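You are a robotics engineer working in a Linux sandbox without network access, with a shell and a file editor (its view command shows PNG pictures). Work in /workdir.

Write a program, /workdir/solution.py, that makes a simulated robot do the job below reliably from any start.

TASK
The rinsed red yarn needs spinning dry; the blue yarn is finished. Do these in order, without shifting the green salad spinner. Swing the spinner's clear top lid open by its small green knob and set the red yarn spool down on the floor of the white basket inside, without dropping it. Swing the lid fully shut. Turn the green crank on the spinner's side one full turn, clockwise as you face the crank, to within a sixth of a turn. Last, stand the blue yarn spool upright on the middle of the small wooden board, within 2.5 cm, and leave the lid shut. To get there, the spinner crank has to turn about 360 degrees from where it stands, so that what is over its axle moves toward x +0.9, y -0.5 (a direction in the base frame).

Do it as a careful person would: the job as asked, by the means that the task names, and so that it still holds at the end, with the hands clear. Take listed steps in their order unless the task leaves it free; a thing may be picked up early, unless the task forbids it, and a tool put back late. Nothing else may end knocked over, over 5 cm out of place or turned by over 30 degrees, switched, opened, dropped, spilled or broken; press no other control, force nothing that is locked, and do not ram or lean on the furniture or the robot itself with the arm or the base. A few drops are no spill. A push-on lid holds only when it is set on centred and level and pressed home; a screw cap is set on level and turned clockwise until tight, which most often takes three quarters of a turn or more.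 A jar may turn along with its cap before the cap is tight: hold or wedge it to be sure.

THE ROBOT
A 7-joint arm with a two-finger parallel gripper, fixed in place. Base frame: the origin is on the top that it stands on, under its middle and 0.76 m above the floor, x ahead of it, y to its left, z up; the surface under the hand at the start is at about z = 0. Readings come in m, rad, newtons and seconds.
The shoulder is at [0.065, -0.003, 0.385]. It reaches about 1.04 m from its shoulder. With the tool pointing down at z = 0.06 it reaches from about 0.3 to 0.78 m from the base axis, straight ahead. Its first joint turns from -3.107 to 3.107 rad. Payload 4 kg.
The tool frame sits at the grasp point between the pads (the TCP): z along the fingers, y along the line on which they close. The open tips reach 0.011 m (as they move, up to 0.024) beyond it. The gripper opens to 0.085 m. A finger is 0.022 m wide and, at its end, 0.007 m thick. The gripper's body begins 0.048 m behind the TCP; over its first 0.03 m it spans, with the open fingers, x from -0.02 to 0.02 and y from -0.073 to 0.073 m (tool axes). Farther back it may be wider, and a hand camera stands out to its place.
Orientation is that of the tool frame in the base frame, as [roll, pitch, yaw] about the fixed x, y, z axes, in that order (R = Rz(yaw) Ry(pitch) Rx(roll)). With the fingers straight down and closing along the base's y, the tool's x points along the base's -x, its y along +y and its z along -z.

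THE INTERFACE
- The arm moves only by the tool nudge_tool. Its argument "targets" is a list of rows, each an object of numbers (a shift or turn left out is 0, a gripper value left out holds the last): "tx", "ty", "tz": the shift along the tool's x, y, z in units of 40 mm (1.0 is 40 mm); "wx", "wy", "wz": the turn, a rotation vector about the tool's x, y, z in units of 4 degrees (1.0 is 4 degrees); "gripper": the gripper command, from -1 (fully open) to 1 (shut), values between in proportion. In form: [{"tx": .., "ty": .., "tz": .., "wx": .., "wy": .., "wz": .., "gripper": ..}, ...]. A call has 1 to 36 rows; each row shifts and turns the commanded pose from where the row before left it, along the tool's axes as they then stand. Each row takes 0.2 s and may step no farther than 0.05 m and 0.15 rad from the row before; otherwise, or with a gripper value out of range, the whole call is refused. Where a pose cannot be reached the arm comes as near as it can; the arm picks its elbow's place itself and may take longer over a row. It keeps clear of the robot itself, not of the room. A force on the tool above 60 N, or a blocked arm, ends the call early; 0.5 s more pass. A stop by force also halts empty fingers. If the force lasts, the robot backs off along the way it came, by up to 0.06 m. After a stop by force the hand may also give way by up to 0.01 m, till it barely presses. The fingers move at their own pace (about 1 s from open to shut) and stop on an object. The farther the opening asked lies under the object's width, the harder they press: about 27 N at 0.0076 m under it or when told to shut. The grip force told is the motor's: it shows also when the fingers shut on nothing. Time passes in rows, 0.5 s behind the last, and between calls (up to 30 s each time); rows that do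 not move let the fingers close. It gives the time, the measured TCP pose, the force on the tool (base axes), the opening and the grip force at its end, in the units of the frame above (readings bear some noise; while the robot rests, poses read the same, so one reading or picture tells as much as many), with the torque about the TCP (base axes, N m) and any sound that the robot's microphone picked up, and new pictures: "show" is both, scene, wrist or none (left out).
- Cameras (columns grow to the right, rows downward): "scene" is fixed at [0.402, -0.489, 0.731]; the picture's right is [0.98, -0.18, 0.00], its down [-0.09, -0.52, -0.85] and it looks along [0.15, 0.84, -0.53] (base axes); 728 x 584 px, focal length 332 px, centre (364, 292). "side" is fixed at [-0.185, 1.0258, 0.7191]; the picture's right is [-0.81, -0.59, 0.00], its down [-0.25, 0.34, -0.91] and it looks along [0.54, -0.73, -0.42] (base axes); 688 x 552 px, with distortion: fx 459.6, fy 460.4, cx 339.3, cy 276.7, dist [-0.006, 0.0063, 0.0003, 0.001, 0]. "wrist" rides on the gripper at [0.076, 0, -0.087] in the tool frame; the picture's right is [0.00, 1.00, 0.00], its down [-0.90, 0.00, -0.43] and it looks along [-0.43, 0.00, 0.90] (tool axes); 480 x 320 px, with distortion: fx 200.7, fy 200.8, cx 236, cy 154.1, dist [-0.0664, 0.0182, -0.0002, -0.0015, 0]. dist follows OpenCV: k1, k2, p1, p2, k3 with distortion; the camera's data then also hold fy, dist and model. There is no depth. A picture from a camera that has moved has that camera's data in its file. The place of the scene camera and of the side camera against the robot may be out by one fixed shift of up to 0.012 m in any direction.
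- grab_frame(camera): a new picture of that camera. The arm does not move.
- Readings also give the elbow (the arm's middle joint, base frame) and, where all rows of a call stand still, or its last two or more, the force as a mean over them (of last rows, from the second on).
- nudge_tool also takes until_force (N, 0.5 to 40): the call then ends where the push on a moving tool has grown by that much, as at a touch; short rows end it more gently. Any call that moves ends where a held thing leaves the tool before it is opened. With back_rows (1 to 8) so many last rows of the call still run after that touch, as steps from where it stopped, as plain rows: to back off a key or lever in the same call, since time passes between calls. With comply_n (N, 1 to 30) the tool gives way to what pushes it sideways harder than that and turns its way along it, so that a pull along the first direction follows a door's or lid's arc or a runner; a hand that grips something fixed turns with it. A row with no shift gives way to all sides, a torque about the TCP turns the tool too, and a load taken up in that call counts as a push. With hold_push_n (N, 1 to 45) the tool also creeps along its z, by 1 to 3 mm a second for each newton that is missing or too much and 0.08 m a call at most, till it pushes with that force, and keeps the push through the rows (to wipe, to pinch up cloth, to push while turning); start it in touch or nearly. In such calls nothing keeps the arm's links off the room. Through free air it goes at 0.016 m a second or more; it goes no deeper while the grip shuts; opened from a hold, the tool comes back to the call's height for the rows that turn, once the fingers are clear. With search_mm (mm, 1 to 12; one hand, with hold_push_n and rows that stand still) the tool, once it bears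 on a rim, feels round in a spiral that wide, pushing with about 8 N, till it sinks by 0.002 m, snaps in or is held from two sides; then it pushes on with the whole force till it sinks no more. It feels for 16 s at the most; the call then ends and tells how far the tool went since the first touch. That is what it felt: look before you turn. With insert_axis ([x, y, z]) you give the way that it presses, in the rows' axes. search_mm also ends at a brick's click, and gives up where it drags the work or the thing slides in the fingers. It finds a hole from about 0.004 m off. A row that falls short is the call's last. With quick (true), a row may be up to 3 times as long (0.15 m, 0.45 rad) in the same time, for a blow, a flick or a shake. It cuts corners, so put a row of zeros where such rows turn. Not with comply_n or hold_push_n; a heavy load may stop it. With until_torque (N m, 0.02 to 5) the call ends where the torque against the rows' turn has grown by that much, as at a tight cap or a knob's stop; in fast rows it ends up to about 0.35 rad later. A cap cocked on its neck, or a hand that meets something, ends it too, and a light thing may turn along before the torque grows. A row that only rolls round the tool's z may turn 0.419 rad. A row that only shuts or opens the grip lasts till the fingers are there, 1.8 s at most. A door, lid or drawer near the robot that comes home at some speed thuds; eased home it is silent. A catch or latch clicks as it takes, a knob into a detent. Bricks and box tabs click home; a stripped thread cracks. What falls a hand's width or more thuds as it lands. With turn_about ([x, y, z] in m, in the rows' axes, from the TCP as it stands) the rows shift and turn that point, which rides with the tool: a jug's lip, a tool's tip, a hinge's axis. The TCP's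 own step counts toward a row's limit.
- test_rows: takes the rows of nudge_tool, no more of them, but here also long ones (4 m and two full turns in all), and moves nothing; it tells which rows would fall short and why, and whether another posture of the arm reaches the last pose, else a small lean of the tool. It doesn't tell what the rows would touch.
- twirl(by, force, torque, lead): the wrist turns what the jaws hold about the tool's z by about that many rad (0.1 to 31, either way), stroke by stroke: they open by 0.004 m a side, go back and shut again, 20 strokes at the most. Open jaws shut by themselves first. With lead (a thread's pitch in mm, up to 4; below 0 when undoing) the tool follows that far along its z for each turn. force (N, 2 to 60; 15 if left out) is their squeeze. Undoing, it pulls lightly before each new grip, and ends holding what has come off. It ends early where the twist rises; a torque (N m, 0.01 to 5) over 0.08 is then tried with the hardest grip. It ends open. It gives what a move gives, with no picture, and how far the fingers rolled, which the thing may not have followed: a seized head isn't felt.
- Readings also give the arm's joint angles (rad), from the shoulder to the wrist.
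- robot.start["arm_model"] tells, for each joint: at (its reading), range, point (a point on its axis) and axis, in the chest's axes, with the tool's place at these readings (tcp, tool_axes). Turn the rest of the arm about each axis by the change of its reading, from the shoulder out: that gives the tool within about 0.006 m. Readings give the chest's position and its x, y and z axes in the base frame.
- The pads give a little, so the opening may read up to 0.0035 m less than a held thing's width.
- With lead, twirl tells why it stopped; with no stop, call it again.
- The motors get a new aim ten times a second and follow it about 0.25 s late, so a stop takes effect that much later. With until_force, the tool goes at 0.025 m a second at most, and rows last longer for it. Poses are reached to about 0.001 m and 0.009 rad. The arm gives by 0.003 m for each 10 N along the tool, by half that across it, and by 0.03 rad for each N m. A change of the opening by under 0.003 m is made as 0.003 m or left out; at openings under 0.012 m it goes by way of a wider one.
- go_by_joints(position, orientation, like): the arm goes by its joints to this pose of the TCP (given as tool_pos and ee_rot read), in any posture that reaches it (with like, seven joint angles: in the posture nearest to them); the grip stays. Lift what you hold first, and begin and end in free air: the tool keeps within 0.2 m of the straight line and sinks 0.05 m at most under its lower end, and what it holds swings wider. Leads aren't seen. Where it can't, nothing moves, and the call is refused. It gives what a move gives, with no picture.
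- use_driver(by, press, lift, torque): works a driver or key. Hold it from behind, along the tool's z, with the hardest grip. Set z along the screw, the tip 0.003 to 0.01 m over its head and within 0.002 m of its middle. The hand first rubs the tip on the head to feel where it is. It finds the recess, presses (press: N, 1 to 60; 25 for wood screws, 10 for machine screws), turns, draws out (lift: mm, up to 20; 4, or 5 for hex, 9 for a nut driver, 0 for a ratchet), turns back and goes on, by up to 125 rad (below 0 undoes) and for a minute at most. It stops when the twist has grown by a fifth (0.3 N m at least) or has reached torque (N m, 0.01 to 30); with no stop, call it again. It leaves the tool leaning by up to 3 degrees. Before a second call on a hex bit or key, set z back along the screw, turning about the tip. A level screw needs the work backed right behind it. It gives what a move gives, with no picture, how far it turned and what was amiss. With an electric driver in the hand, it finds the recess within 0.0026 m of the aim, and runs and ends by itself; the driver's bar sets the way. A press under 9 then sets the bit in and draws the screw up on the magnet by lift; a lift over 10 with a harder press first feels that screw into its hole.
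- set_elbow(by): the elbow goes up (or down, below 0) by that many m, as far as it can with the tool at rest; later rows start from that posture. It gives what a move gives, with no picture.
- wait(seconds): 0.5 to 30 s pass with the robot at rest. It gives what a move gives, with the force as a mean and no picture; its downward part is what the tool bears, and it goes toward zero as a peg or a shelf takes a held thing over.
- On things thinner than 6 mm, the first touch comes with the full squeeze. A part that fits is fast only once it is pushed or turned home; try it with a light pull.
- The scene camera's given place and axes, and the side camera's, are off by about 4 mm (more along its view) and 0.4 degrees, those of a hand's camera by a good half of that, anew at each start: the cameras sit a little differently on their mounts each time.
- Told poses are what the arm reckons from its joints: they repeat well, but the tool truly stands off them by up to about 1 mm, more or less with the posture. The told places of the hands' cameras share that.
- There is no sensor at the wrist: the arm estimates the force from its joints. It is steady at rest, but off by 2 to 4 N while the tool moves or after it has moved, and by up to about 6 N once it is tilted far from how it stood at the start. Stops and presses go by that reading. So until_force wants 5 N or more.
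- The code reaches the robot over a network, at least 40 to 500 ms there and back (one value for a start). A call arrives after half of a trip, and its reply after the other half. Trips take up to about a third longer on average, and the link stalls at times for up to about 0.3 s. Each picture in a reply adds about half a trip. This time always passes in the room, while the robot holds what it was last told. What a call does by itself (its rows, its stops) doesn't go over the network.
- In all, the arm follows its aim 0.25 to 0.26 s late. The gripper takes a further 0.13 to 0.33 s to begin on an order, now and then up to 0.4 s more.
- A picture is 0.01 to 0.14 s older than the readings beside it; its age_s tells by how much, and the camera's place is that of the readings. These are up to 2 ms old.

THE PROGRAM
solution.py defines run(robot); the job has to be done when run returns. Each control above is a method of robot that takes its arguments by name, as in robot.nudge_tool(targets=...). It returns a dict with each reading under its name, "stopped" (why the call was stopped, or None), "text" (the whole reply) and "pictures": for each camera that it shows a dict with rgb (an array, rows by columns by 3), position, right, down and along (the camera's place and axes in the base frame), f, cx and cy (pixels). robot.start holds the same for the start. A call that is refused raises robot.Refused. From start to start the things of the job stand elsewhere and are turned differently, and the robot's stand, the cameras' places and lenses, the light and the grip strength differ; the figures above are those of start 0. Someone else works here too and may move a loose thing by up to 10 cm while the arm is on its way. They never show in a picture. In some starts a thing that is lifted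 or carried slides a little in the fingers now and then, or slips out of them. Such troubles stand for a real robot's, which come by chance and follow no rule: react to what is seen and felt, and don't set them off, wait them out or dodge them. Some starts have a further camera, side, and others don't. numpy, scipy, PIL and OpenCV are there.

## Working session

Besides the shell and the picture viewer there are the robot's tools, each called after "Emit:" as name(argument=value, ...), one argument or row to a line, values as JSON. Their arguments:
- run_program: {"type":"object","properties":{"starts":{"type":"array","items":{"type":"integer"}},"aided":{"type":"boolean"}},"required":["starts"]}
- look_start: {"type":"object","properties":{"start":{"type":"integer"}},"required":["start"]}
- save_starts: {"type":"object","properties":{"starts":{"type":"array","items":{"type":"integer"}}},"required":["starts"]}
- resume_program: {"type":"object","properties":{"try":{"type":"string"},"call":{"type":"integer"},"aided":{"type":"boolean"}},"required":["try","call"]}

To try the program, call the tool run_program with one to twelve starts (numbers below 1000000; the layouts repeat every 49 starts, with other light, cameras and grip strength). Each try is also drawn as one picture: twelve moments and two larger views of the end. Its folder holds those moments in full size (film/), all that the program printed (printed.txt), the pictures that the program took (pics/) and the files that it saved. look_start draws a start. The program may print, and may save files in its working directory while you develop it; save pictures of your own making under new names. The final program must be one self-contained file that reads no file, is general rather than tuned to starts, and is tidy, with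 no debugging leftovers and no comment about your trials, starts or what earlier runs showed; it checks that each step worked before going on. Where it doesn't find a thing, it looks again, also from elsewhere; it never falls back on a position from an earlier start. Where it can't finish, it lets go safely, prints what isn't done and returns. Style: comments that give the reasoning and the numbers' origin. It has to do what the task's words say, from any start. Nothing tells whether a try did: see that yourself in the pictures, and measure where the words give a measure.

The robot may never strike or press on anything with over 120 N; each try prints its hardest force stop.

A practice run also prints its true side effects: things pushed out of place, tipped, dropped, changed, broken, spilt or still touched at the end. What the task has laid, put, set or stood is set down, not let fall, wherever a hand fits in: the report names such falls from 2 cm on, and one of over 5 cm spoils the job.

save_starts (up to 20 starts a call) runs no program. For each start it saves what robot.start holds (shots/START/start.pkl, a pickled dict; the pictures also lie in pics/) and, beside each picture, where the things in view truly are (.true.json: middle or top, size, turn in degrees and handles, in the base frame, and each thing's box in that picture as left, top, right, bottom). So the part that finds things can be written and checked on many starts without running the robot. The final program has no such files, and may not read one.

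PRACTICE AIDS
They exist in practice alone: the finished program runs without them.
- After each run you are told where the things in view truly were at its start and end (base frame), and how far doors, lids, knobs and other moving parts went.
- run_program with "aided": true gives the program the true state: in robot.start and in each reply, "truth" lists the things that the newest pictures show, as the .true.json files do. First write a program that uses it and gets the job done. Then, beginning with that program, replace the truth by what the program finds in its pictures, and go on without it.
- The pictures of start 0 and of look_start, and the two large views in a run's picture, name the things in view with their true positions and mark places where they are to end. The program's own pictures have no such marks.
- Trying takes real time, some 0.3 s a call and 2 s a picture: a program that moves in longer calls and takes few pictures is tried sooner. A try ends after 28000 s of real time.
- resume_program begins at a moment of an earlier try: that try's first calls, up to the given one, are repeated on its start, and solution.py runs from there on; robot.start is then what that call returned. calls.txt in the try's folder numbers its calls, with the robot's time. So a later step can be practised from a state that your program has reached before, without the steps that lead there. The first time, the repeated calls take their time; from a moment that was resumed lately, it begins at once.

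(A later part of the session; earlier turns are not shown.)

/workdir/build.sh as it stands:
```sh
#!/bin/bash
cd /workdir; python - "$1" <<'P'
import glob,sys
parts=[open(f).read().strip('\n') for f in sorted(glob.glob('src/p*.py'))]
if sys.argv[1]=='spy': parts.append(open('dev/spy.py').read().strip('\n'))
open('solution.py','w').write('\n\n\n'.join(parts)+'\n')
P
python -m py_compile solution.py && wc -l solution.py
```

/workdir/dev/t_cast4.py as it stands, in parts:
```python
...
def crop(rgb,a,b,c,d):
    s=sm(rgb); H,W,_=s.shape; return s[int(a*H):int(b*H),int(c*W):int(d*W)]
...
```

```bash
cd /workdir && cat src/p3_ways.py
```

```text
# ------------------------------------------------------------------------------ ways of the hand

# The lid falls back from under 81 degrees, and has its stop at 95.
LID_STAYS, LID_GOALS = 80 * DEG, (84 * DEG, 92 * DEG)
# How far back the fingers begin and end their way to knob or handle, and to a spool.
PART_BACK, SPOOL_BACK = 0.04, 0.10
HOVER = 0.025                   # from this height a spool is lowered gently, straight down
ANY_ANGLE, ELBOW_SWING = (-np.pi, np.pi), (-1.5, 1.5)
# What is free in setting a spool down: elbow, slant, roll, and shares of the lean and the leeway.
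PUT_CHOICES = ELBOW_SWING, (0, 1), ANY_ANGLE, (-1, 1), (-1, 1), (-1, 1)

# What the hand swings things by.  The fingers pass over it with 12 or 7 mm to spare on each side.
Lever = namedtuple("Lever", "name moves pose width passing")
KNOB = Lever("knob", "lid", knob_pose, 2 * KNOB_RADIUS, 0.050)
HANDLE = Lever("handle", "crank", handle_pose, 2 * HANDLE_RADIUS, 0.036)

# A plan begins in the posture q.  way() gives the tool's poses from there on as things stand when
# it is called, so that they follow the latest pictures.  outcome is the angle to which a lever is
# swung, or the pose in the hand of a spool that is picked up.
Plan = namedtuple("Plan", "q way outcome")


class Stand:
    """Where a spool is to stand: a point, the leeway about it, and how high the way in starts."""

    def __init__(self, point, leeway, lift):
        self.point, self.leeway, self.lift = point, leeway, lift

    def pose(self, held, roll, lean, dx, dy):
        """The tool's pose as the spool touches down; cubed, most samples of the lean are small.

        A spool topples from 34 degrees on; let go at 14 degrees or less, it settles upright.
        """
        lean = 14 * DEG * lean ** 3
        raised = SPOOL_RADIUS * abs(np.sin(lean))
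        offset = np.stack([self.leeway * dx, self.leeway * dy, raised], -1)
        foot = shift(self.point + offset) @ turn(Z, roll) @ turn(Y, lean)
        return foot @ slide(Z, SPOOL_HALF) @ np.linalg.inv(held)


def grasp(roll, tilt, height, depth):
    """The tool on a cylinder along z: rolled about it and tilted about the closing line.

    The point at height on the cylinder's axis lies between the pads, depth past the TCP.
    """
    return slide(Z, height) @ turn(Z, roll) @ DOWN @ turn(Y, tilt) @ slide(Z, -depth)


def back(pose, length):
    return pose @ slide(Z, -np.asarray(length))


def above(pose, height):
    return slide(Z, height) @ pose


def descent(pose, lift, slant, count):
    """The way down to just over a pose; slanting along the fingers, it needs less reach."""
    heights = np.linspace(lift, HOVER, count)
    aside = slant * (heights - HOVER)
    return above(back(pose, aside), heights + aside * pose[..., 2, 2])


class Planner:
    """Chooses grips and viewpoints for an arm that is now in a given posture."""

    def __init__(self, world, now):
        self.world, self.arm, self.now = world, world.arm, now

    def begin(self, poses, q3):
        """Postures for a column of poses, and the cost of going there and of the elbow's swing."""
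        q = self.arm.posture(poses, q3)[:, 0]
        return q, 0.3 * norm((q - self.now) * self.arm.LEVER) + 0.3 * q3[:, 0] ** 2

    def plan(self, way, q3, outcome=None):
        return Plan(self.arm.posture(way()[0], q3), way, outcome)

    def stroke(self, lever, holds, goal):
        """Tool poses and angles that swing a lever to the goal, held at evenly spaced holds."""
        now = getattr(self.world, lever.moves)
        angles = now + (goal - now) * np.linspace(0, 1, holds.shape[-3])
        return self.world.spinner @ lever.pose(angles) @ holds, angles

    def stroke_cost(self, lever, holds, goal, q3):
        """Cost of reaching a lever, swinging it, and withdrawing from it."""
        (poses, angles), steps = self.stroke(lever, holds, goal), np.linspace(0, PART_BACK, 3)
        q, cost = self.begin(back(poses[:, :1], PART_BACK), q3)
        passing = {"opening": lever.passing, "skip": lever.name}
        return cost + self.world.way_cost(
            q, (back(poses[:, :1], steps[::-1]), passing),
            (poses, {"opening": lever.width, "skip": lever.name, lever.moves: angles}),
            (back(poses[:, -1:], steps), {**passing, lever.moves: angles[:, -1:]}))

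    def stroke_plan(self, lever, holds, goal, q3):
        def way():
            poses, _ = self.stroke(lever, holds, goal)
            return [back(poses[0], PART_BACK), *poses]

        return self.plan(way, q3, goal)

    def lid(self, opening_it):
        """Plans to swing the lid open or shut by its knob.

        The arm cannot always follow the lid through a quarter turn, so the knob may pivot between
        the pads; that loads the spinner and is kept small.  A lid that opens away from the robot
        hides its knob: the fingers then reach round its edge, and only their corners take hold.
        """
        def holds(roll, tilt, pivot, scant, count):
            # Cubed, most samples pivot little.  The pivot is nil with the lid open.
            tilts = tilt + pivot ** 3 * np.linspace(opening_it, not opening_it, count)
            # The full grip covers 0.017 of the knob and keeps the pads off the lid at any tilt;
            # the scantest covers 0.007.  Both pivot about the middle of what they cover.
            return (grasp(roll, tilts, 0.0025 * scant - 0.006, 0.013 + 0.004 * scant)
                    @ slide(X, 0.0075 * scant * np.sin(tilt)))

        def cost(q3, goal, roll, tilt, pivot, scant):
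            liking = (1.5 * abs(pivot ** 3) + 3 * scant + 20 * (goals[1] - goal)
                      + 0.2 * (tilt ** 2 + (tilt + pivot ** 3) ** 2))
            way = holds(roll, tilt, pivot, scant, 8)
            return liking[:, 0] + self.stroke_cost(KNOB, way, goal, q3)

        goals = LID_GOALS if opening_it else (0, 0)
        q3, goal, *hold = best(cost, "swing the lid", ELBOW_SWING, goals, ANY_ANGLE, (-1.8, 1.8),
                               (-1.2, 1.2), (0, 1))
        return self.stroke_plan(KNOB, holds(*hold, 30), goal, q3)

    def steadying(self, home, end):
        """The small motion of the spinner (as from between) that the next stroke should allow.

        It takes back what the spinner has crept from its home.  Only where the robot's own plate
        is in the way of the handle does the spinner yield, as little as will do, until it is past.
        """
        handle = np.vstack([ring(HANDLE_RADIUS, z, 8) for z in np.linspace(-HANDLE_LENGTH, 0, 6)])
        path = place(handle_pose(np.linspace(self.world.crank, end, 40)), handle).reshape(-1, 3)

        def moved(x, y, yaw):
            return home @ slide(X, x) @ slide(Y, y) @ turn(Z, yaw)

        def lack(pose):
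            return np.maximum(0, 0.004 - self.arm.from_mount(place(pose, path))["plate"].min(-1))

        def cost(x, y, yaw):
            return norm(np.hstack([x, y, 0.06 * yaw])) + 10 * lack(moved(x, y, yaw)[:, 0])

        bounds = np.array([0.025, 0.025, 0.2])
        aim = moved(*search(cost, -bounds, bounds, 600)[0]) if lack(home) else home
        motion = between(self.world.spinner, aim)
        # Under 0.003 at the handle is the pictures' noise; over 0.012 is too much for one stroke.
        travel = norm(origin(twist(motion) @ shift(HANDLE_END)) - HANDLE_END)
        return motion * (travel > 0.003) * 0.012 / max(travel, 0.012)

    def crank(self, home, end):
        """Plans one stroke of the crank towards the end angle.

        The handle does not spin on its pin, so the hand turns with it and then takes a new grip.
        """
        def holds(goal, roll, tilt, height, count):
            along = np.linspace(0, 1, count)
            handle = handle_pose(now + (goal - now) * along)
            return (np.linalg.inv(handle) @ twist(along[:, None] * motion) @ handle
                    @ grasp(roll, tilt, height, 0.015))

        def cost(q3, goal, roll, tilt, height):
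            # Each halving of the stroke costs the same, as it doubles the number of grips.
            liking = (2 * np.log2((farthest - now) / (goal - now))
                      + 0.4 * ((height + 0.02) / 0.015) ** 2)
            way = holds(goal, roll, tilt, height, 5)
            return liking[:, 0] + self.stroke_cost(HANDLE, way, goal, q3)

        # Strokes of up to 60 degrees let the pictures catch an error before it drags the spinner.
        now, motion = self.world.crank, self.steadying(home, end)
        nearest, farthest = np.minimum(end, now + np.array([4, 60]) * DEG)
        q3, goal, *hold = best(cost, "turn the crank", ELBOW_SWING, (nearest, farthest), ANY_ANGLE,
                               (-2.4, 2.4), (-0.03, 0.003))
        return self.stroke_plan(HANDLE, holds(goal, *hold, 16), goal, q3)

    def put_cost(self, name, stand, held, q3, slant, roll, lean, dx, dy):
        pose = stand.pose(held, roll, lean, dx, dy)
        way = descent(pose, stand.lift, slant, 6)
        q, cost = self.begin(way[:, :1], q3)
        liking = 0.4 * (dx ** 2 + dy ** 2 + slant ** 2) + 2 * abs(lean) ** 3
        return cost + liking[:, 0] + self.world.way_cost(
            q, (way, {"opening": 2 * SPOOL_RADIUS, "held": held, "skip": name}),
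            (back(pose, np.linspace(0, SPOOL_BACK, 4)), {"skip": name}))

    def pick(self, name, stand):
        """Plans to take a spool, in a hold in which it can also be set upright on its stand."""
        def hold(flip, roll, tilt, height):
            # Either end of a spool that lies on its side may become its top.
            spool = self.world.things[name] @ turn(X, np.pi * (flip > 0)) @ turn(Z, roll)
            tool = grasp(0, tilt, height, 0.003)
            return spool @ tool, np.linalg.inv(tool)

        def cost(q3, flip, roll, tilt, height, *put):
            pose, held = hold(flip, roll, tilt, height)
            q, total = self.begin(back(pose, SPOOL_BACK), q3)
            total += self.world.way_cost(
                q, (back(pose, np.linspace(SPOOL_BACK, 0, 4)), {"skip": name}),
                (above(pose, np.array([0.04, 0.08])), {"skip": name}))
            liking = 1.2 * tilt ** 2 + ((height - 0.025) / 0.012) ** 2
            return total + liking[:, 0] + self.put_cost(name, stand, held, *put)

        lying = abs(self.world.things[name][2, 2]) < 0.5
        q3, *choice = best(cost, f"carry the {name}", ELBOW_SWING, (-1, lying), ANY_ANGLE,
                           (-1.3, 1.3), (0.012, 0.032), *PUT_CHOICES)
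        return self.plan(lambda: back(hold(*choice[:4])[0], [SPOOL_BACK, 0]), q3,
                         hold(*choice[:4])[1])

    def put(self, name, stand):
        """Plans to set the carried spool down; stand() tells where the stand is at the time."""
        def way():
            pose = stand().pose(self.world.held, *choice)
            return [*descent(pose, stand().lift, slant, 2), pose]

        q3, slant, *choice = best(lambda *put: self.put_cost(name, stand(), self.world.held, *put),
                                  f"set the {name} down", *PUT_CHOICES)
        return self.plan(way, q3)

    def look(self, mount, target, distance, best_slant, earlier):
        """A pose from which the wrist camera sees the target, unlike the earlier poses."""
        # The fingers fill the lower part of the picture, and a held spool its middle too.
        held = self.world.held
        above_centre = (12 if held is None else 25) * DEG

        def tool(azimuth, slant, roll, reach):
            camera = (shift(target) @ turn(Z, azimuth) @ turn(Y, slant) @ turn(Z, roll) @ DOWN
                      @ slide(Z, -reach) @ turn(X, -above_centre))
            return camera @ np.linalg.inv(mount)

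        def cost(q3, azimuth, slant, roll, reach):
            pose = tool(azimuth, slant, roll, reach)
            q, total = self.begin(pose, q3)
            camera = (pose @ mount)[:, 0]
            sight = target + np.linspace(0.1, 1, 12)[:, None] * (origin(camera) - target)[:, None]
            bowl = self.world.distances(sight, self.world.lid, self.world.crank)["bowl"].min(1)
            liking = ((reach - distance) / 0.08) ** 2 + ((slant - best_slant) / 0.3) ** 2
            for other in earlier:
                # Another place gives depth, and another lean shows how the camera sits.
                apart = norm(origin(camera) - origin(other @ mount)) / distance
                lean = norm(pose[:, 0, 2, :3] - other[2, :3])
                total += 4 * np.exp(-apart ** 2 / 0.8) + 2 * np.exp(-lean ** 2 / 0.5)
            return (total + (liking + self.world.cost(q[:, None], 0.03, held=held))[:, 0]
                    + 3 * np.exp(-np.maximum(bowl, -0.02) / 0.02))

        q3, *choice = best(cost, "look", ELBOW_SWING, ANY_ANGLE, (0, 1.2), ANY_ANGLE,
                           (distance - 0.05, distance + 0.25))
        return tool(*choice), self.arm.posture(tool(*choice), q3)
```

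```bash
cd /workdir && ./build.sh && mkdir -p old/v12 && cp src/*.py old/v12/ && cp solution.py old/v12/solution_clean.py && awk 'length>100{print FILENAME": "FNR}' solution.py; grep -n -i -E "open\(|pickle|truth|debug|todo|trial|start [0-9]|layout [0-9]" solution.py; python -m pyflakes solution.py 2>&1 | head; md5sum solution.py; python -c "
print([(s,s%49) for s in [48,51009,52123,53250,54377,55504,56631,57758,58885,60012,61139,62266]])"
```

```text
1516 solution.py
python3.13: No module named pyflakes
ffc1d5ce5bd67ae6013658bf3f4a2d4c  solution.py
[(48, 48), (51009, 0), (52123, 36), (53250, 36), (54377, 36), (55504, 36), (56631, 36), (57758, 36), (58885, 36), (60012, 36), (61139, 36), (62266, 36)]
```

```bash
cd /workdir && python -c "
import random
random.seed(5)
lay=list(range(48)); random.shuffle(lay)
S=[49*random.randrange(1100,19000)+l for l in lay]
for i in range(0,48,12): print(S[i:i+12],[s%49 for s in S[i:i+12]])"; ls runs | sed 's/.*start//' | sort -n | uniq | awk '$1>50000' | tr '\n' ' '
```

```text
[669204, 533644, 88503, 633855, 720081, 320394, 287869, 477477, 158512, 586763, 537746, 59335] [11, 34, 9, 40, 26, 32, 43, 21, 46, 37, 20, 45]
[596466, 159929, 551569, 624484, 545338, 825816, 560917, 350550, 826534, 812643, 336691, 145388] [38, 42, 25, 28, 17, 19, 14, 4, 2, 27, 12, 5]
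[465214, 90614, 628162, 703038, 82908, 726412, 641869, 658174, 68477, 781009, 128949, 344395] [8, 13, 31, 35, 0, 36, 18, 6, 24, 47, 30, 23]
[369418, 245010, 448990, 796020, 606845, 876758, 623558, 896398, 456773, 797056, 227376, 643654] [7, 10, 3, 15, 29, 1, 33, 41, 44, 22, 16, 39]
54459 91548 104649 106039 122521 233981 266341 266534 267352 282850 291725 296724 316158 319417 328848 343022 423605 464539 479780 483900 490006 490011 490023 490032 491490 497698 503635 507076 532893 542588 570637 579966 615369 666208 735024 758798 771953 772682 865860 931016 941155 956985 968404 
```

Emit:
run_program(
  starts=[669204,533644,88503,633855,720081,320394,287869,477477,158512,586763,537746,48],
)

```text
start 669204: the program ran to its end; ended at 413 s after 214 calls; force stops 0; side effects: none; picture: runs/042_start669204/film.png
truly, at the start (base frame, m): spinner lid middle [0.44, 0.081, 0.246], turned to -0.0 degrees (shut 0.0, open 95.0); yarn spool middle [0.504, 0.34, 0.045], turned -156.0 degrees; spinner basket top [0.441, 0.083, 0.119], turned -29.0 degrees; spinner crank middle [0.593, -0.002, 0.045], turned to -0.0 degrees (shut 0.0, open 360.0); yarn spool middle [0.805, 0.11, 0.045], turned -25.0 degrees; breakfast board middle [0.695, 0.531, 0.006], turned 106.0 degrees
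truly, at the end (base frame, m): spinner lid middle [0.439, 0.078, 0.246], turned to -0.0 degrees (shut 0.0, open 95.0); yarn spool middle [0.442, 0.077, 0.164], turned 70.0 degrees; spinner basket top [0.441, 0.08, 0.119], turned -32.0 degrees; spinner crank middle [0.593, -0.006, 0.045], turned to 359.6 degrees (shut 0.0, open 360.0); yarn spool middle [0.696, 0.533, 0.057], turned -33.0 degrees; breakfast board middle [0.695, 0.531, 0.006], turned 106.0 degrees
truly, parts that move: spinner lid turns from 0 (shut) to 95 (open) degrees: -0 at the start, -0 to 91.9 on the way, -0 at the end; spinner crank turns from 0 (shut) to 360 (open) degrees: -0 at the start, -0 to 359.6 on the way, 359.6 at the end; spinner basket turns from 0 (shut) to 360 (open) degrees: -0 at the start, -0 to 0.4 on the way, 0.4 at the end; spinner basket turns from 0 (shut) to 360 (open) degrees: 0.4 at the start, 0.4 to 359.6 on the way, 355.8 at the end; spinner basket turns from 0 (shut) to 360 (open) degrees: 359.2 at the start, 359.2 to 2157.6 on the way, 2157.6 at the end; spinner basket turns from 0 (shut) to 360 (open) degrees: 677.6 at the start, 677.6 to 1065.2 on the way, 1065.2 at the end; spinner basket turns from 0 (shut) to 360 (open) degrees: 1813.3 at the start, 1813.3 to 1816 on the way, 1816 at the end; spinner basket turns from 0 (shut) to 360 (open) degrees: 2139.1 at the start, 2139.1 to 2157.6 on the way, 2157.6 at the end
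All done.

start 533644: the program ran to its end; ended at 446 s after 217 calls; force stops 0; side effects: none; picture: runs/042_start533644/film.png
truly, at the start (base frame, m): spinner lid middle [0.458, 0.031, 0.246], turned to -0.0 degrees (shut 0.0, open 95.0); yarn spool middle [0.695, 0.13, 0.045], turned -17.0 degrees; spinner basket top [0.457, 0.034, 0.119], turned 17.0 degrees; spinner crank middle [0.624, 0.085, 0.045], turned to -0.0 degrees (shut 0.0, open 360.0); yarn spool middle [0.749, -0.169, 0.045], turned 163.0 degrees; breakfast board middle [0.715, 0.28, 0.006], turned 178.0 degrees
truly, at the end (base frame, m): spinner lid middle [0.458, 0.033, 0.246], turned to -0.0 degrees (shut 0.0, open 95.0); yarn spool middle [0.46, 0.032, 0.164], turned 27.0 degrees; spinner crank middle [0.625, 0.084, 0.045], turned to 362.5 degrees (shut 0.0, open 360.0); yarn spool middle [0.714, 0.279, 0.057], turned -169.0 degrees; breakfast board middle [0.715, 0.28, 0.006], turned 178.0 degrees; spinner basket middle [0.457, 0.036, 0.146], turned to 2174.9 degrees (shut 0.0, open 360.0); salad spinner middle [0.459, 0.039, 0.125], turned 17.0 degrees
truly, parts that move: spinner lid turns from 0 (shut) to 95 (open) degrees: -0 at the start, -0 to 91.7 on the way, -0 at the end; spinner crank turns from 0 (shut) to 360 (open) degrees: -0 at the start, -0.6 to 362.5 on the way, 362.5 at the end; spinner basket turns from 0 (shut) to 360 (open) degrees: -0 at the start, -3.8 to 371.4 on the way, 371 at the end; spinner basket turns from 0 (shut) to 360 (open) degrees: 0 at the start, 0 to 2174.9 on the way, 2174.9 at the end; spinner basket turns from 0 (shut) to 360 (open) degrees: 1 at the start, 1 to 1059.7 on the way, 1059.2 at the end; spinner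 basket turns from 0 (shut) to 360 (open) degrees: 684.8 at the start, 684.8 to 709.1 on the way, 708.9 at the end; spinner basket turns from 0 (shut) to 360 (open) degrees: 1417.6 at the start, 1417.6 to 1417.6 on the way, 1417.6 at the end; spinner basket turns from 0 (shut) to 360 (open) degrees: 1444.9 at the start, 1444.9 to 1445.9 on the way, 1445.9 at the end
All done.

start 88503: the program ran to its end; ended at 407 s after 214 calls; force stops 0; side effects: none; picture: runs/042_start88503/film.png
truly, at the start (base frame, m): spinner lid middle [0.437, 0.186, 0.246], turned to -0.0 degrees (shut 0.0, open 95.0); yarn spool middle [0.792, 0.129, 0.045], turned -168.0 degrees; spinner basket top [0.438, 0.188, 0.119], turned -38.0 degrees; spinner crank middle [0.575, 0.08, 0.045], turned to -0.0 degrees (shut 0.0, open 360.0); yarn spool middle [0.594, -0.195, 0.045], turned 173.0 degrees; breakfast board middle [0.824, -0.1, 0.006], turned 6.0 degrees
truly, at the end (base frame, m): spinner lid middle [0.436, 0.185, 0.246], turned to -0.0 degrees (shut 0.0, open 95.0); yarn spool middle [0.433, 0.189, 0.164], turned -60.0 degrees; spinner crank middle [0.573, 0.077, 0.045], turned to 361.8 degrees (shut 0.0, open 360.0); yarn spool middle [0.826, -0.1, 0.057], turned 83.0 degrees; breakfast board middle [0.824, -0.1, 0.006], turned 6.0 degrees
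truly, parts that move: spinner lid turns from 0 (shut) to 95 (open) degrees: -0 at the start, -0 to 92.6 on the way, -0 at the end; spinner crank turns from 0 (shut) to 360 (open) degrees: -0 at the start, -0 to 361.8 on the way, 361.8 at the end; spinner basket turns from 0 (shut) to 360 (open) degrees: -0 at the start, -0.1 to -0 on the way, -0.1 at the end; spinner basket turns from 0 (shut) to 360 (open) degrees: -0.1 at the start, -0.1 to 2170.8 on the way, 2170.8 at the end; spinner basket turns from 0 (shut) to 360 (open) degrees: 1452.3 at the start, 1452.3 to 2170.8 on the way, 2170.8 at the end
All done.

start 633855: the program ran to its end; ended at 501 s after 231 calls; force stops 0; side effects: none; picture: runs/042_start633855/film.png
truly, at the start (base frame, m): spinner lid middle [0.377, 0.385, 0.546], turned to -0.0 degrees (shut 0.0, open 95.0); yarn spool middle [0.663, 0.215, 0.345], turned -179.0 degrees; spinner crank middle [0.206, 0.354, 0.345], turned to -0.0 degrees (shut 0.0, open 360.0); yarn spool middle [0.558, 0.005, 0.345], turned -167.0 degrees; breakfast board middle [0.779, 0.059, 0.306], turned 147.0 degrees; spinner basket middle [0.378, 0.382, 0.446], turned to -0.0 degrees (shut 0.0, open 360.0); salad spinner middle [0.376, 0.379, 0.425], turned -171.0 degrees
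truly, at the end (base frame, m): spinner lid middle [0.375, 0.387, 0.546], turned to -0.0 degrees (shut 0.0, open 95.0); yarn spool middle [0.386, 0.389, 0.464], turned 127.0 degrees; spinner basket top [0.376, 0.385, 0.419], turned -160.0 degrees; spinner crank middle [0.203, 0.357, 0.345], turned to 361.8 degrees (shut 0.0, open 360.0); yarn spool middle [0.779, 0.059, 0.357], turned 141.0 degrees; breakfast board middle [0.779, 0.059, 0.306], turned 147.0 degrees
truly, parts that move: spinner lid turns from 0 (shut) to 95 (open) degrees: -0 at the start, -0 to 92.4 on the way, -0 at the end; spinner crank turns from 0 (shut) to 360 (open) degrees: -0 at the start, -0 to 362.1 on the way, 361.8 at the end; spinner basket turns from 0 (shut) to 360 (open) degrees: -0 at the start, -0 to 2172.3 on the way, 2170.6 at the end; spinner basket turns from 0 (shut) to 360 (open) degrees: -0 at the start, -0 to -0 on the way, -0 at the end; spinner basket turns from 0 (shut) to 360 (open) degrees: -0 at the start, -0 to -0 on the way, -0 at the end; spinner basket turns from 0 (shut) to 360 (open) degrees: -0 at the start, -0 to 1.3 on the way, 1.3 at the end; spinner basket turns from 0 (shut) to 360 (open) degrees: 0.9 at the start, 0.9 to 0.9 on the way, 0.9 at the end; spinner basket turns from 0 (shut) to 360 (open) degrees: 331.9 at the start, 331.9 to 356.9 on the way, 356.9 at the end
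All done.

start 720081: the program ran to its end; ended at 413 s after 216 calls; force stops 0; side effects: none; picture: runs/042_start720081/film.png
truly, at the start (base frame, m): spinner lid middle [0.657, 0.297, 0.246], turned to -0.0 degrees (shut 0.0, open 95.0); yarn spool middle [0.769, 0.051, 0.045], turned 132.0 degrees; spinner basket top [0.657, 0.294, 0.119], turned -177.0 degrees; spinner crank middle [0.483, 0.285, 0.045], turned to -0.0 degrees (shut 0.0, open 360.0); yarn spool middle [0.386, -0.02, 0.045], turned -26.0 degrees; breakfast board middle [0.719, -0.273, 0.006], turned 157.0 degrees
truly, at the end (base frame, m): spinner lid middle [0.657, 0.298, 0.246], turned to -0.0 degrees (shut 0.0, open 95.0); yarn spool middle [0.657, 0.295, 0.164], turned 62.0 degrees; yarn spool middle [0.721, -0.273, 0.057], turned -177.0 degrees; breakfast board middle [0.719, -0.273, 0.006], turned 158.0 degrees
truly, parts that move: spinner lid turns from 0 (shut) to 95 (open) degrees: -0 at the start, -0 to 92.9 on the way, -0 at the end; spinner crank turns from 0 (shut) to 360 (open) degrees: -0 at the start, -0 to 360.5 on the way, 360.5 at the end; spinner basket turns from 0 (shut) to 360 (open) degrees: -0 at the start, -0 to 1811.9 on the way, 1811 at the end; spinner basket turns from 0 (shut) to 360 (open) degrees: 0 at the start, 0 to 2162.9 on the way, 2162.9 at the end; spinner basket turns from 0 (shut) to 360 (open) degrees: 1.4 at the start, -0 to 1084.9 on the way, 1084.9 at the end; spinner basket turns from 0 (shut) to 360 (open) degrees: 707.8 at the start, 707.8 to 2163.1 on the way, 2162.9 at the end; spinner basket turns from 0 (shut) to 360 (open) degrees: 731 at the start, 729.7 to 731 on the way, 729.7 at the end
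All done.

start 320394: the program ran to its end; ended at 415 s after 231 calls; force stops 0; side effects: none; picture: runs/042_start320394/film.png
truly, at the start (base frame, m): spinner lid middle [0.317, 0.216, 0.246], turned to -0.0 degrees (shut 0.0, open 95.0); yarn spool middle [0.63, 0.452, 0.045], turned 90.0 degrees; spinner basket top [0.316, 0.213, 0.119], turned 163.0 degrees; spinner crank middle [0.149, 0.265, 0.045], turned to -0.0 degrees (shut 0.0, open 360.0); yarn spool middle [0.675, 0.047, 0.045], turned 61.0 degrees; breakfast board middle [0.72, 0.297, 0.006], turned -132.0 degrees
truly, at the end (base frame, m): spinner lid middle [0.315, 0.219, 0.246], turned to -0.0 degrees (shut 0.0, open 95.0); yarn spool middle [0.307, 0.228, 0.164], turned 144.0 degrees; spinner basket top [0.314, 0.216, 0.119], turned 138.0 degrees; spinner crank middle [0.151, 0.28, 0.045], turned to 356.8 degrees (shut 0.0, open 360.0); yarn spool middle [0.722, 0.298, 0.057], turned 90.0 degrees; breakfast board middle [0.72, 0.297, 0.006], turned -132.0 degrees; spinner basket middle [0.314, 0.216, 0.146], turned to 2140.6 degrees (shut 0.0, open 360.0); salad spinner middle [0.31, 0.215, 0.125], turned 158.0 degrees
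truly, parts that move: spinner lid turns from 0 (shut) to 95 (open) degrees: -0 at the start, -0 to 91.4 on the way, -0 at the end; spinner crank turns from 0 (shut) to 360 (open) degrees: -0 at the start, -0.1 to 357 on the way, 356.8 at the end; spinner basket turns from 0 (shut) to 360 (open) degrees: -0 at the start, -0 to -0 on the way, 0 at the end; spinner basket turns from 0 (shut) to 360 (open) degrees: -0 at the start, -0 to -0 on the way, -0 at the end; spinner basket turns from 0 (shut) to 360 (open) degrees: 0 at the start, 0 to 0 on the way, 0 at the end; spinner basket turns from 0 (shut) to 360 (open) degrees: 0 at the start, -0.3 to 0 on the way, -0.3 at the end; spinner basket turns from 0 (shut) to 360 (open) degrees: -0.3 at the start, -0.3 to 2140.6 on the way, 2140.6 at the end; spinner basket turns from 0 (shut) to 360 (open) degrees: -0.3 at the start, -0.3 to -0.3 on the way, -0.3 at the end
All done.

start 287869: the program ran to its end; ended at 391 s after 208 calls; force stops 0; side effects: none; picture: runs/042_start287869/film.png
truly, at the start (base frame, m): spinner lid middle [0.376, 0.169, 0.246], turned to -0.0 degrees (shut 0.0, open 95.0); yarn spool middle [0.666, -0.027, 0.045], turned 123.0 degrees; spinner basket top [0.374, 0.17, 0.119], turned 50.0 degrees; spinner crank middle [0.485, 0.305, 0.045], turned to -0.0 degrees (shut 0.0, open 360.0); yarn spool middle [0.565, -0.161, 0.045], turned 140.0 degrees; breakfast board middle [0.868, -0.047, 0.006], turned -149.0 degrees; spinner basket middle [0.374, 0.17, 0.146], turned to -0.0 degrees (shut 0.0, open 360.0)
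truly, at the end (base frame, m): spinner lid middle [0.379, 0.168, 0.246], turned to -0.0 degrees (shut 0.0, open 95.0); yarn spool middle [0.381, 0.172, 0.164], turned 174.0 degrees; spinner basket top [0.377, 0.17, 0.119], turned 69.0 degrees; spinner crank middle [0.49, 0.302, 0.045], turned to 363.1 degrees (shut 0.0, open 360.0); yarn spool middle [0.87, -0.046, 0.057], turned -123.0 degrees; breakfast board middle [0.868, -0.047, 0.006], turned -149.0 degrees
truly, parts that move: spinner lid turns from 0 (shut) to 95 (open) degrees: -0 at the start, -0 to 92 on the way, -0 at the end; spinner crank turns from 0 (shut) to 360 (open) degrees: -0 at the start, -0 to 363.1 on the way, 363.1 at the end; spinner basket turns from 0 (shut) to 360 (open) degrees: -0 at the start, -0 to -0 on the way, -0 at the end; spinner basket turns from 0 (shut) to 360 (open) degrees: -0 at the start, -0 to 2178.5 on the way, 2178.5 at the end; spinner basket turns from 0 (shut) to 360 (open) degrees: 0 at the start, 0 to 0.2 on the way, 0.2 at the end; spinner basket turns from 0 (shut) to 360 (open) degrees: 0.1 at the start, 0.1 to 0.1 on the way, 0.1 at the end; spinner basket turns from 0 (shut) to 360 (open) degrees: 0.1 at the start, 0.1 to 0.1 on the way, 0.1 at the end; spinner basket turns from 0 (shut) to 360 (open) degrees: 0.1 at the start, 0.1 to 4.9 on the way, 4.9 at the end
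All done.

start 477477: the program ran to its end; ended at 447 s after 206 calls; force stops 0; side effects: none; picture: runs/042_start477477/film.png
truly, at the start (base frame, m): spinner lid middle [0.551, 0.083, 0.246], turned to -0.0 degrees (shut 0.0, open 95.0); yarn spool middle [0.866, 0.015, 0.045], turned 162.0 degrees; spinner basket top [0.549, 0.085, 0.119], turned 41.0 degrees; spinner crank middle [0.68, 0.2, 0.045], turned to -0.0 degrees (shut 0.0, open 360.0); yarn spool middle [0.617, -0.287, 0.045], turned 180.0 degrees; breakfast board middle [0.879, -0.172, 0.006], turned -55.0 degrees
truly, at the end (base frame, m): spinner lid middle [0.551, 0.082, 0.246], turned to -0.0 degrees (shut 0.0, open 95.0); yarn spool middle [0.54, 0.09, 0.164], turned -52.0 degrees; spinner crank middle [0.682, 0.197, 0.045], turned to 363.0 degrees (shut 0.0, open 360.0); yarn spool middle [0.881, -0.172, 0.057], turned 125.0 degrees; breakfast board middle [0.879, -0.172, 0.006], turned -55.0 degrees; spinner basket middle [0.549, 0.085, 0.146], turned to 2178.2 degrees (shut 0.0, open 360.0); salad spinner middle [0.549, 0.088, 0.125], turned 41.0 degrees
truly, parts that move: spinner lid turns from 0 (shut) to 95 (open) degrees: -0 at the start, -0 to 92.6 on the way, -0 at the end; spinner crank turns from 0 (shut) to 360 (open) degrees: -0 at the start, -0 to 363 on the way, 363 at the end; spinner basket turns from 0 (shut) to 360 (open) degrees: -0 at the start, -0 to 2178.2 on the way, 2178.2 at the end; spinner basket turns from 0 (shut) to 360 (open) degrees: 0 at the start, 0 to 2178.2 on the way, 2178.2 at the end; spinner basket turns from 0 (shut) to 360 (open) degrees: 366.6 at the start, 366.6 to 366.6 on the way, 366.6 at the end;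 spinner basket turns from 0 (shut) to 360 (open) degrees: 368.5 at the start, 368.5 to 735.6 on the way, 735.6 at the end
All done.

start 158512: the program ran to its end; ended at 491 s after 222 calls; force stops 0; side effects: none; picture: runs/042_start158512/film.png
truly, at the start (base frame, m): spinner lid middle [0.179, 0.765, 0.246], turned to -0.0 degrees (shut 0.0, open 95.0); yarn spool middle [0.451, 0.519, 0.045], turned 172.0 degrees; spinner crank middle [0.12, 0.601, 0.045], turned to -0.0 degrees (shut 0.0, open 360.0); yarn spool middle [0.088, 0.424, 0.045], turned -62.0 degrees; breakfast board middle [0.408, 0.386, 0.006], turned 76.0 degrees
truly, at the end (base frame, m): spinner lid middle [0.18, 0.765, 0.246], turned to -0.0 degrees (shut 0.0, open 95.0); yarn spool middle [0.179, 0.761, 0.164], turned 122.0 degrees; spinner basket top [0.183, 0.764, 0.119], turned -116.0 degrees; spinner crank middle [0.121, 0.601, 0.045], turned to 359.2 degrees (shut 0.0, open 360.0); yarn spool middle [0.409, 0.387, 0.057], turned -63.0 degrees; breakfast board middle [0.408, 0.386, 0.006], turned 76.0 degrees
truly, parts that move: spinner lid turns from 0 (shut) to 95 (open) degrees: -0 at the start, -0 to 92.4 on the way, -0 at the end; spinner crank turns from 0 (shut) to 360 (open) degrees: -0 at the start, -0 to 359.2 on the way, 359.2 at the end; spinner basket turns from 0 (shut) to 360 (open) degrees: -0 at the start, -0.1 to 2155.1 on the way, 2155.1 at the end; spinner basket turns from 0 (shut) to 360 (open) degrees: -0 at the start, -0 to 1073.9 on the way, 1073.9 at the end; spinner basket turns from 0 (shut) to 360 (open) degrees: -0 at the start, -0.1 to -0 on the way, -0.1 at the end; spinner basket turns from 0 (shut) to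 360 (open) degrees: 1412.8 at the start, 1412.8 to 2155.1 on the way, 2155.1 at the end
All done.

start 586763: the program ran to its end; ended at 410 s after 221 calls; force stops 0; side effects: none; picture: runs/042_start586763/film.png
truly, at the start (base frame, m): spinner lid middle [0.367, 0.693, 0.246], turned to -0.0 degrees (shut 0.0, open 95.0); yarn spool middle [0.632, 0.369, 0.045], turned 80.0 degrees; spinner crank middle [0.25, 0.564, 0.045], turned to -0.0 degrees (shut 0.0, open 360.0); yarn spool middle [0.317, 0.348, 0.045], turned 29.0 degrees; breakfast board middle [0.618, 0.243, 0.006], turned 79.0 degrees
truly, at the end (base frame, m): spinner lid middle [0.367, 0.694, 0.246], turned to -0.0 degrees (shut 0.0, open 95.0); yarn spool middle [0.373, 0.699, 0.164], turned 31.0 degrees; spinner crank middle [0.25, 0.565, 0.045], turned to 359.9 degrees (shut 0.0, open 360.0); yarn spool middle [0.618, 0.245, 0.057], turned -74.0 degrees; breakfast board middle [0.618, 0.243, 0.006], turned 79.0 degrees
truly, parts that move: spinner lid turns from 0 (shut) to 95 (open) degrees: -0 at the start, -0 to 92.4 on the way, -0 at the end; spinner crank turns from 0 (shut) to 360 (open) degrees: -0 at the start, -0 to 360 on the way, 359.9 at the end; spinner basket turns from 0 (shut) to 360 (open) degrees: -0 at the start, -0 to 2159.8 on the way, 2159.6 at the end; spinner basket turns from 0 (shut) to 360 (open) degrees: -0 at the start, -0 to -0 on the way, -0 at the end; spinner basket turns from 0 (shut) to 360 (open) degrees: -0 at the start, -0 to -0 on the way, -0 at the end
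All done.

start 537746: the program ran to its end; ended at 476 s after 216 calls; force stops 0; side effects: none; picture: runs/042_start537746/film.png
truly, at the start (base frame, m): spinner lid middle [0.48, 0.06, 0.246], turned to -0.0 degrees (shut 0.0, open 95.0); yarn spool middle [0.747, -0.08, 0.045], turned 58.0 degrees; spinner basket top [0.477, 0.061, 0.119], turned 56.0 degrees; spinner crank middle [0.575, 0.206, 0.045], turned to -0.0 degrees (shut 0.0, open 360.0); yarn spool middle [0.686, -0.168, 0.045], turned 60.0 degrees; breakfast board middle [0.888, 0.013, 0.006], turned 106.0 degrees
truly, at the end (base frame, m): spinner lid middle [0.481, 0.06, 0.246], turned to -0.0 degrees (shut 0.0, open 95.0); yarn spool middle [0.481, 0.061, 0.164], turned 158.0 degrees; spinner crank middle [0.577, 0.206, 0.045], turned to 359.3 degrees (shut 0.0, open 360.0); yarn spool middle [0.887, 0.014, 0.057], turned 21.0 degrees; breakfast board middle [0.888, 0.013, 0.006], turned 106.0 degrees; spinner basket middle [0.479, 0.062, 0.146], turned to 2155.6 degrees (shut 0.0, open 360.0); salad spinner middle [0.478, 0.066, 0.125], turned 55.0 degrees
truly, parts that move: spinner lid turns from 0 (shut) to 95 (open) degrees: -0 at the start, -0 to 92 on the way, -0 at the end; spinner crank turns from 0 (shut) to 360 (open) degrees: -0 at the start, -0 to 359.3 on the way, 359.3 at the end; spinner basket turns from 0 (shut) to 360 (open) degrees: -0 at the start, -0 to -0 on the way, -0 at the end; spinner basket turns from 0 (shut) to 360 (open) degrees: 0 at the start, 0 to 1440.6 on the way, 1439.8 at the end; spinner basket turns from 0 (shut) to 360 (open) degrees: 0 at the start, 0 to 2155.6 on the way, 2155.6 at the end; spinner basket turns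 from 0 (shut) to 360 (open) degrees: 1781 at the start, 1781 to 2155.6 on the way, 2155.6 at the end
All done.

start 48: the program ran to its end; ended at 506 s after 236 calls; force stops 0; side effects: none; picture: runs/042_start48/film.png
truly, at the start (base frame, m): spinner lid middle [0.397, 0.116, 0.246], turned to -0.0 degrees (shut 0.0, open 95.0); yarn spool middle [0.811, 0.053, 0.045], turned 131.0 degrees; spinner basket top [0.396, 0.113, 0.119], turned 162.0 degrees; spinner crank middle [0.23, 0.167, 0.045], turned to -0.0 degrees (shut 0.0, open 360.0); yarn spool middle [0.638, -0.163, 0.045], turned -66.0 degrees; breakfast board middle [0.875, -0.127, 0.006], turned -154.0 degrees; spinner basket middle [0.396, 0.113, 0.146], turned to -0.0 degrees (shut 0.0, open 360.0)
truly, at the end (base frame, m): spinner lid middle [0.396, 0.116, 0.246], turned to -0.0 degrees (shut 0.0, open 95.0); yarn spool middle [0.394, 0.094, 0.164], turned 58.0 degrees; spinner crank middle [0.231, 0.17, 0.045], turned to 361.2 degrees (shut 0.0, open 360.0); yarn spool middle [0.878, -0.127, 0.057], turned -130.0 degrees; breakfast board middle [0.875, -0.127, 0.006], turned -154.0 degrees
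truly, parts that move: spinner lid turns from 0 (shut) to 95 (open) degrees: -0 at the start, -0 to 92.3 on the way, -0 at the end; spinner crank turns from 0 (shut) to 360 (open) degrees: -0 at the start, -0 to 361.2 on the way, 361.2 at the end; spinner basket turns from 0 (shut) to 360 (open) degrees: -0 at the start, -0 to 2167 on the way, 2167 at the end; spinner basket turns from 0 (shut) to 360 (open) degrees: -0 at the start, -0 to 2167 on the way, 2167 at the end; spinner basket turns from 0 (shut) to 360 (open) degrees: -0 at the start, -0 to 1941.3 on the way, 1941.3 at the end; spinner basket turns from 0 (shut) to 360 (open) degrees: 0.2 at the start, 0 to 607.1 on the way, 602.9 at the end; spinner basket turns from 0 (shut) to 360 (open) degrees: 930.6 at the start, 930.6 to 1623.1 on the way, 1623.1 at the end
All done.
```

View /workdir/runs/042_start48/film.png

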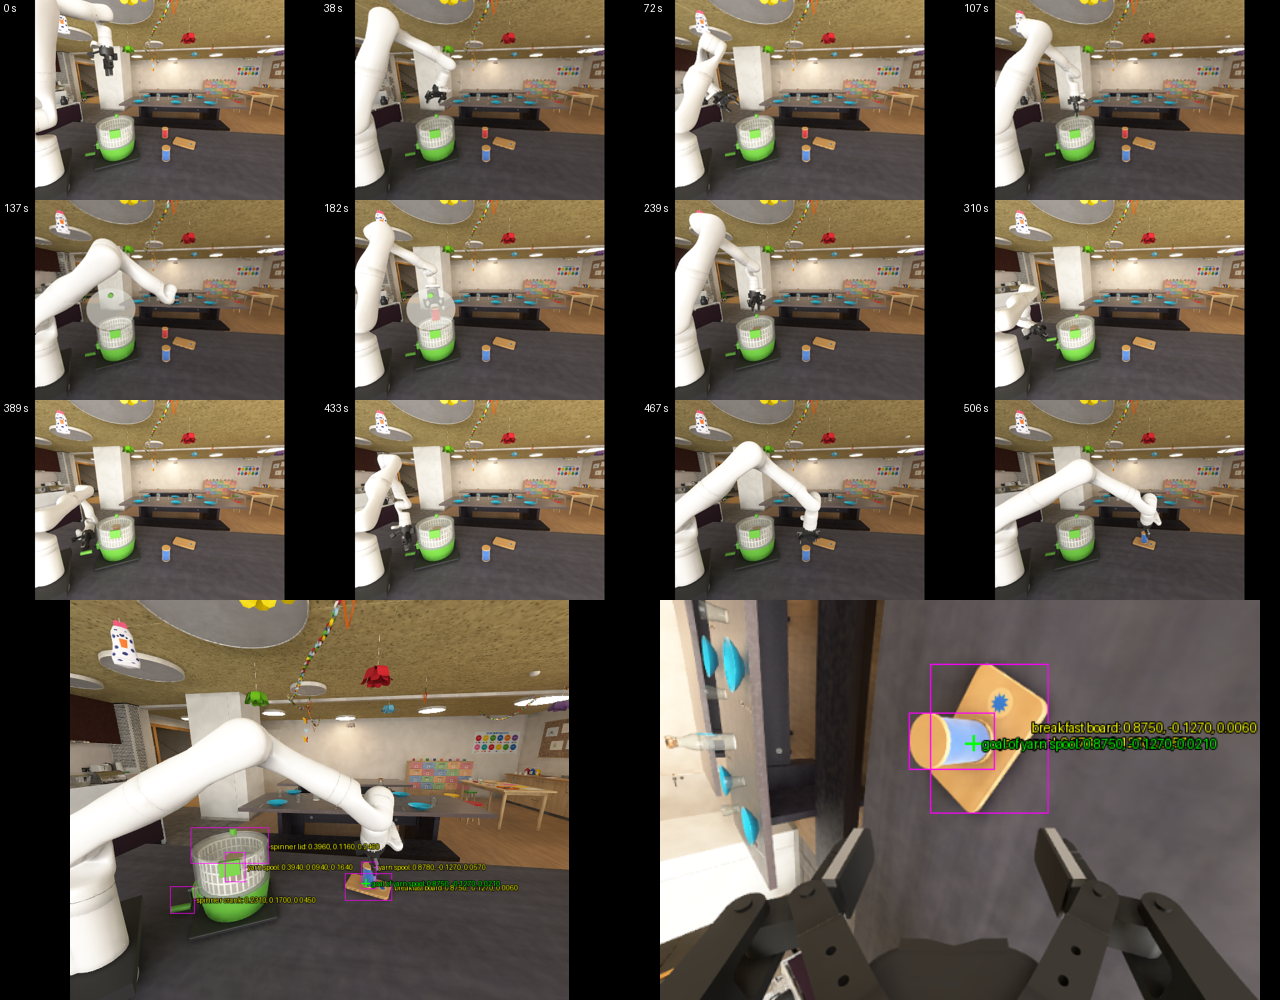

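```bash
cd /workdir && ls runs/042_start48 runs/042_start48/film && python - <<'P'
from PIL import Image, ImageDraw
import glob
D=sorted(glob.glob('runs/042_*'))
im=Image.open(D[0]+'/film.png'); print(im.size)
for f in sorted(glob.glob(D[0]+'/film/*')): print(f,Image.open(f).size)
P
```

```text
runs/042_start48:
calls.txt
film
film.png
pics
printed.txt
solution.py

runs/042_start48/film:
00_0s.png
01_38s.png
02_72s.png
03_107s.png
04_137s.png
05_182s.png
06_239s.png
07_310s.png
08_389s.png
09_433s.png
10_467s.png
11_506s.png
(1280, 1000)
runs/042_start158512/film/00_0s.png (640, 400)
runs/042_start158512/film/01_33s.png (640, 400)
runs/042_start158512/film/02_68s.png (640, 400)
runs/042_start158512/film/03_105s.png (640, 400)
runs/042_start158512/film/04_133s.png (640, 400)
runs/042_start158512/film/05_181s.png (640, 400)
runs/042_start158512/film/06_206s.png (640, 400)
runs/042_start158512/film/07_273s.png (640, 400)
runs/042_start158512/film/08_356s.png (640, 400)
runs/042_start158512/film/09_419s.png (640, 400)
runs/042_start158512/film/10_456s.png (640, 400)
runs/042_start158512/film/11_491s.png (640, 400)
```

```bash
cd /workdir && cat > dev/ends.py <<'P'
from PIL import Image, ImageDraw
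import glob,sys
D=sorted(glob.glob(f'/workdir/runs/{sys.argv[1]}_*'))
o=Image.new('RGB',(3*640,4*200))
for i,d in enumerate(D):
    im=Image.open(d+'/film.png').crop((0,600,1280,1000)).resize((640,200),Image.LANCZOS); ImageDraw.Draw(im).text((2,2),d.split('start')[1],fill='white')
    o.paste(im,(i%3*640,i//3*200))
o.save(f'/tmp/ends{sys.argv[1]}.png')
P
python dev/ends.py 042
```

```text
(no output)
```

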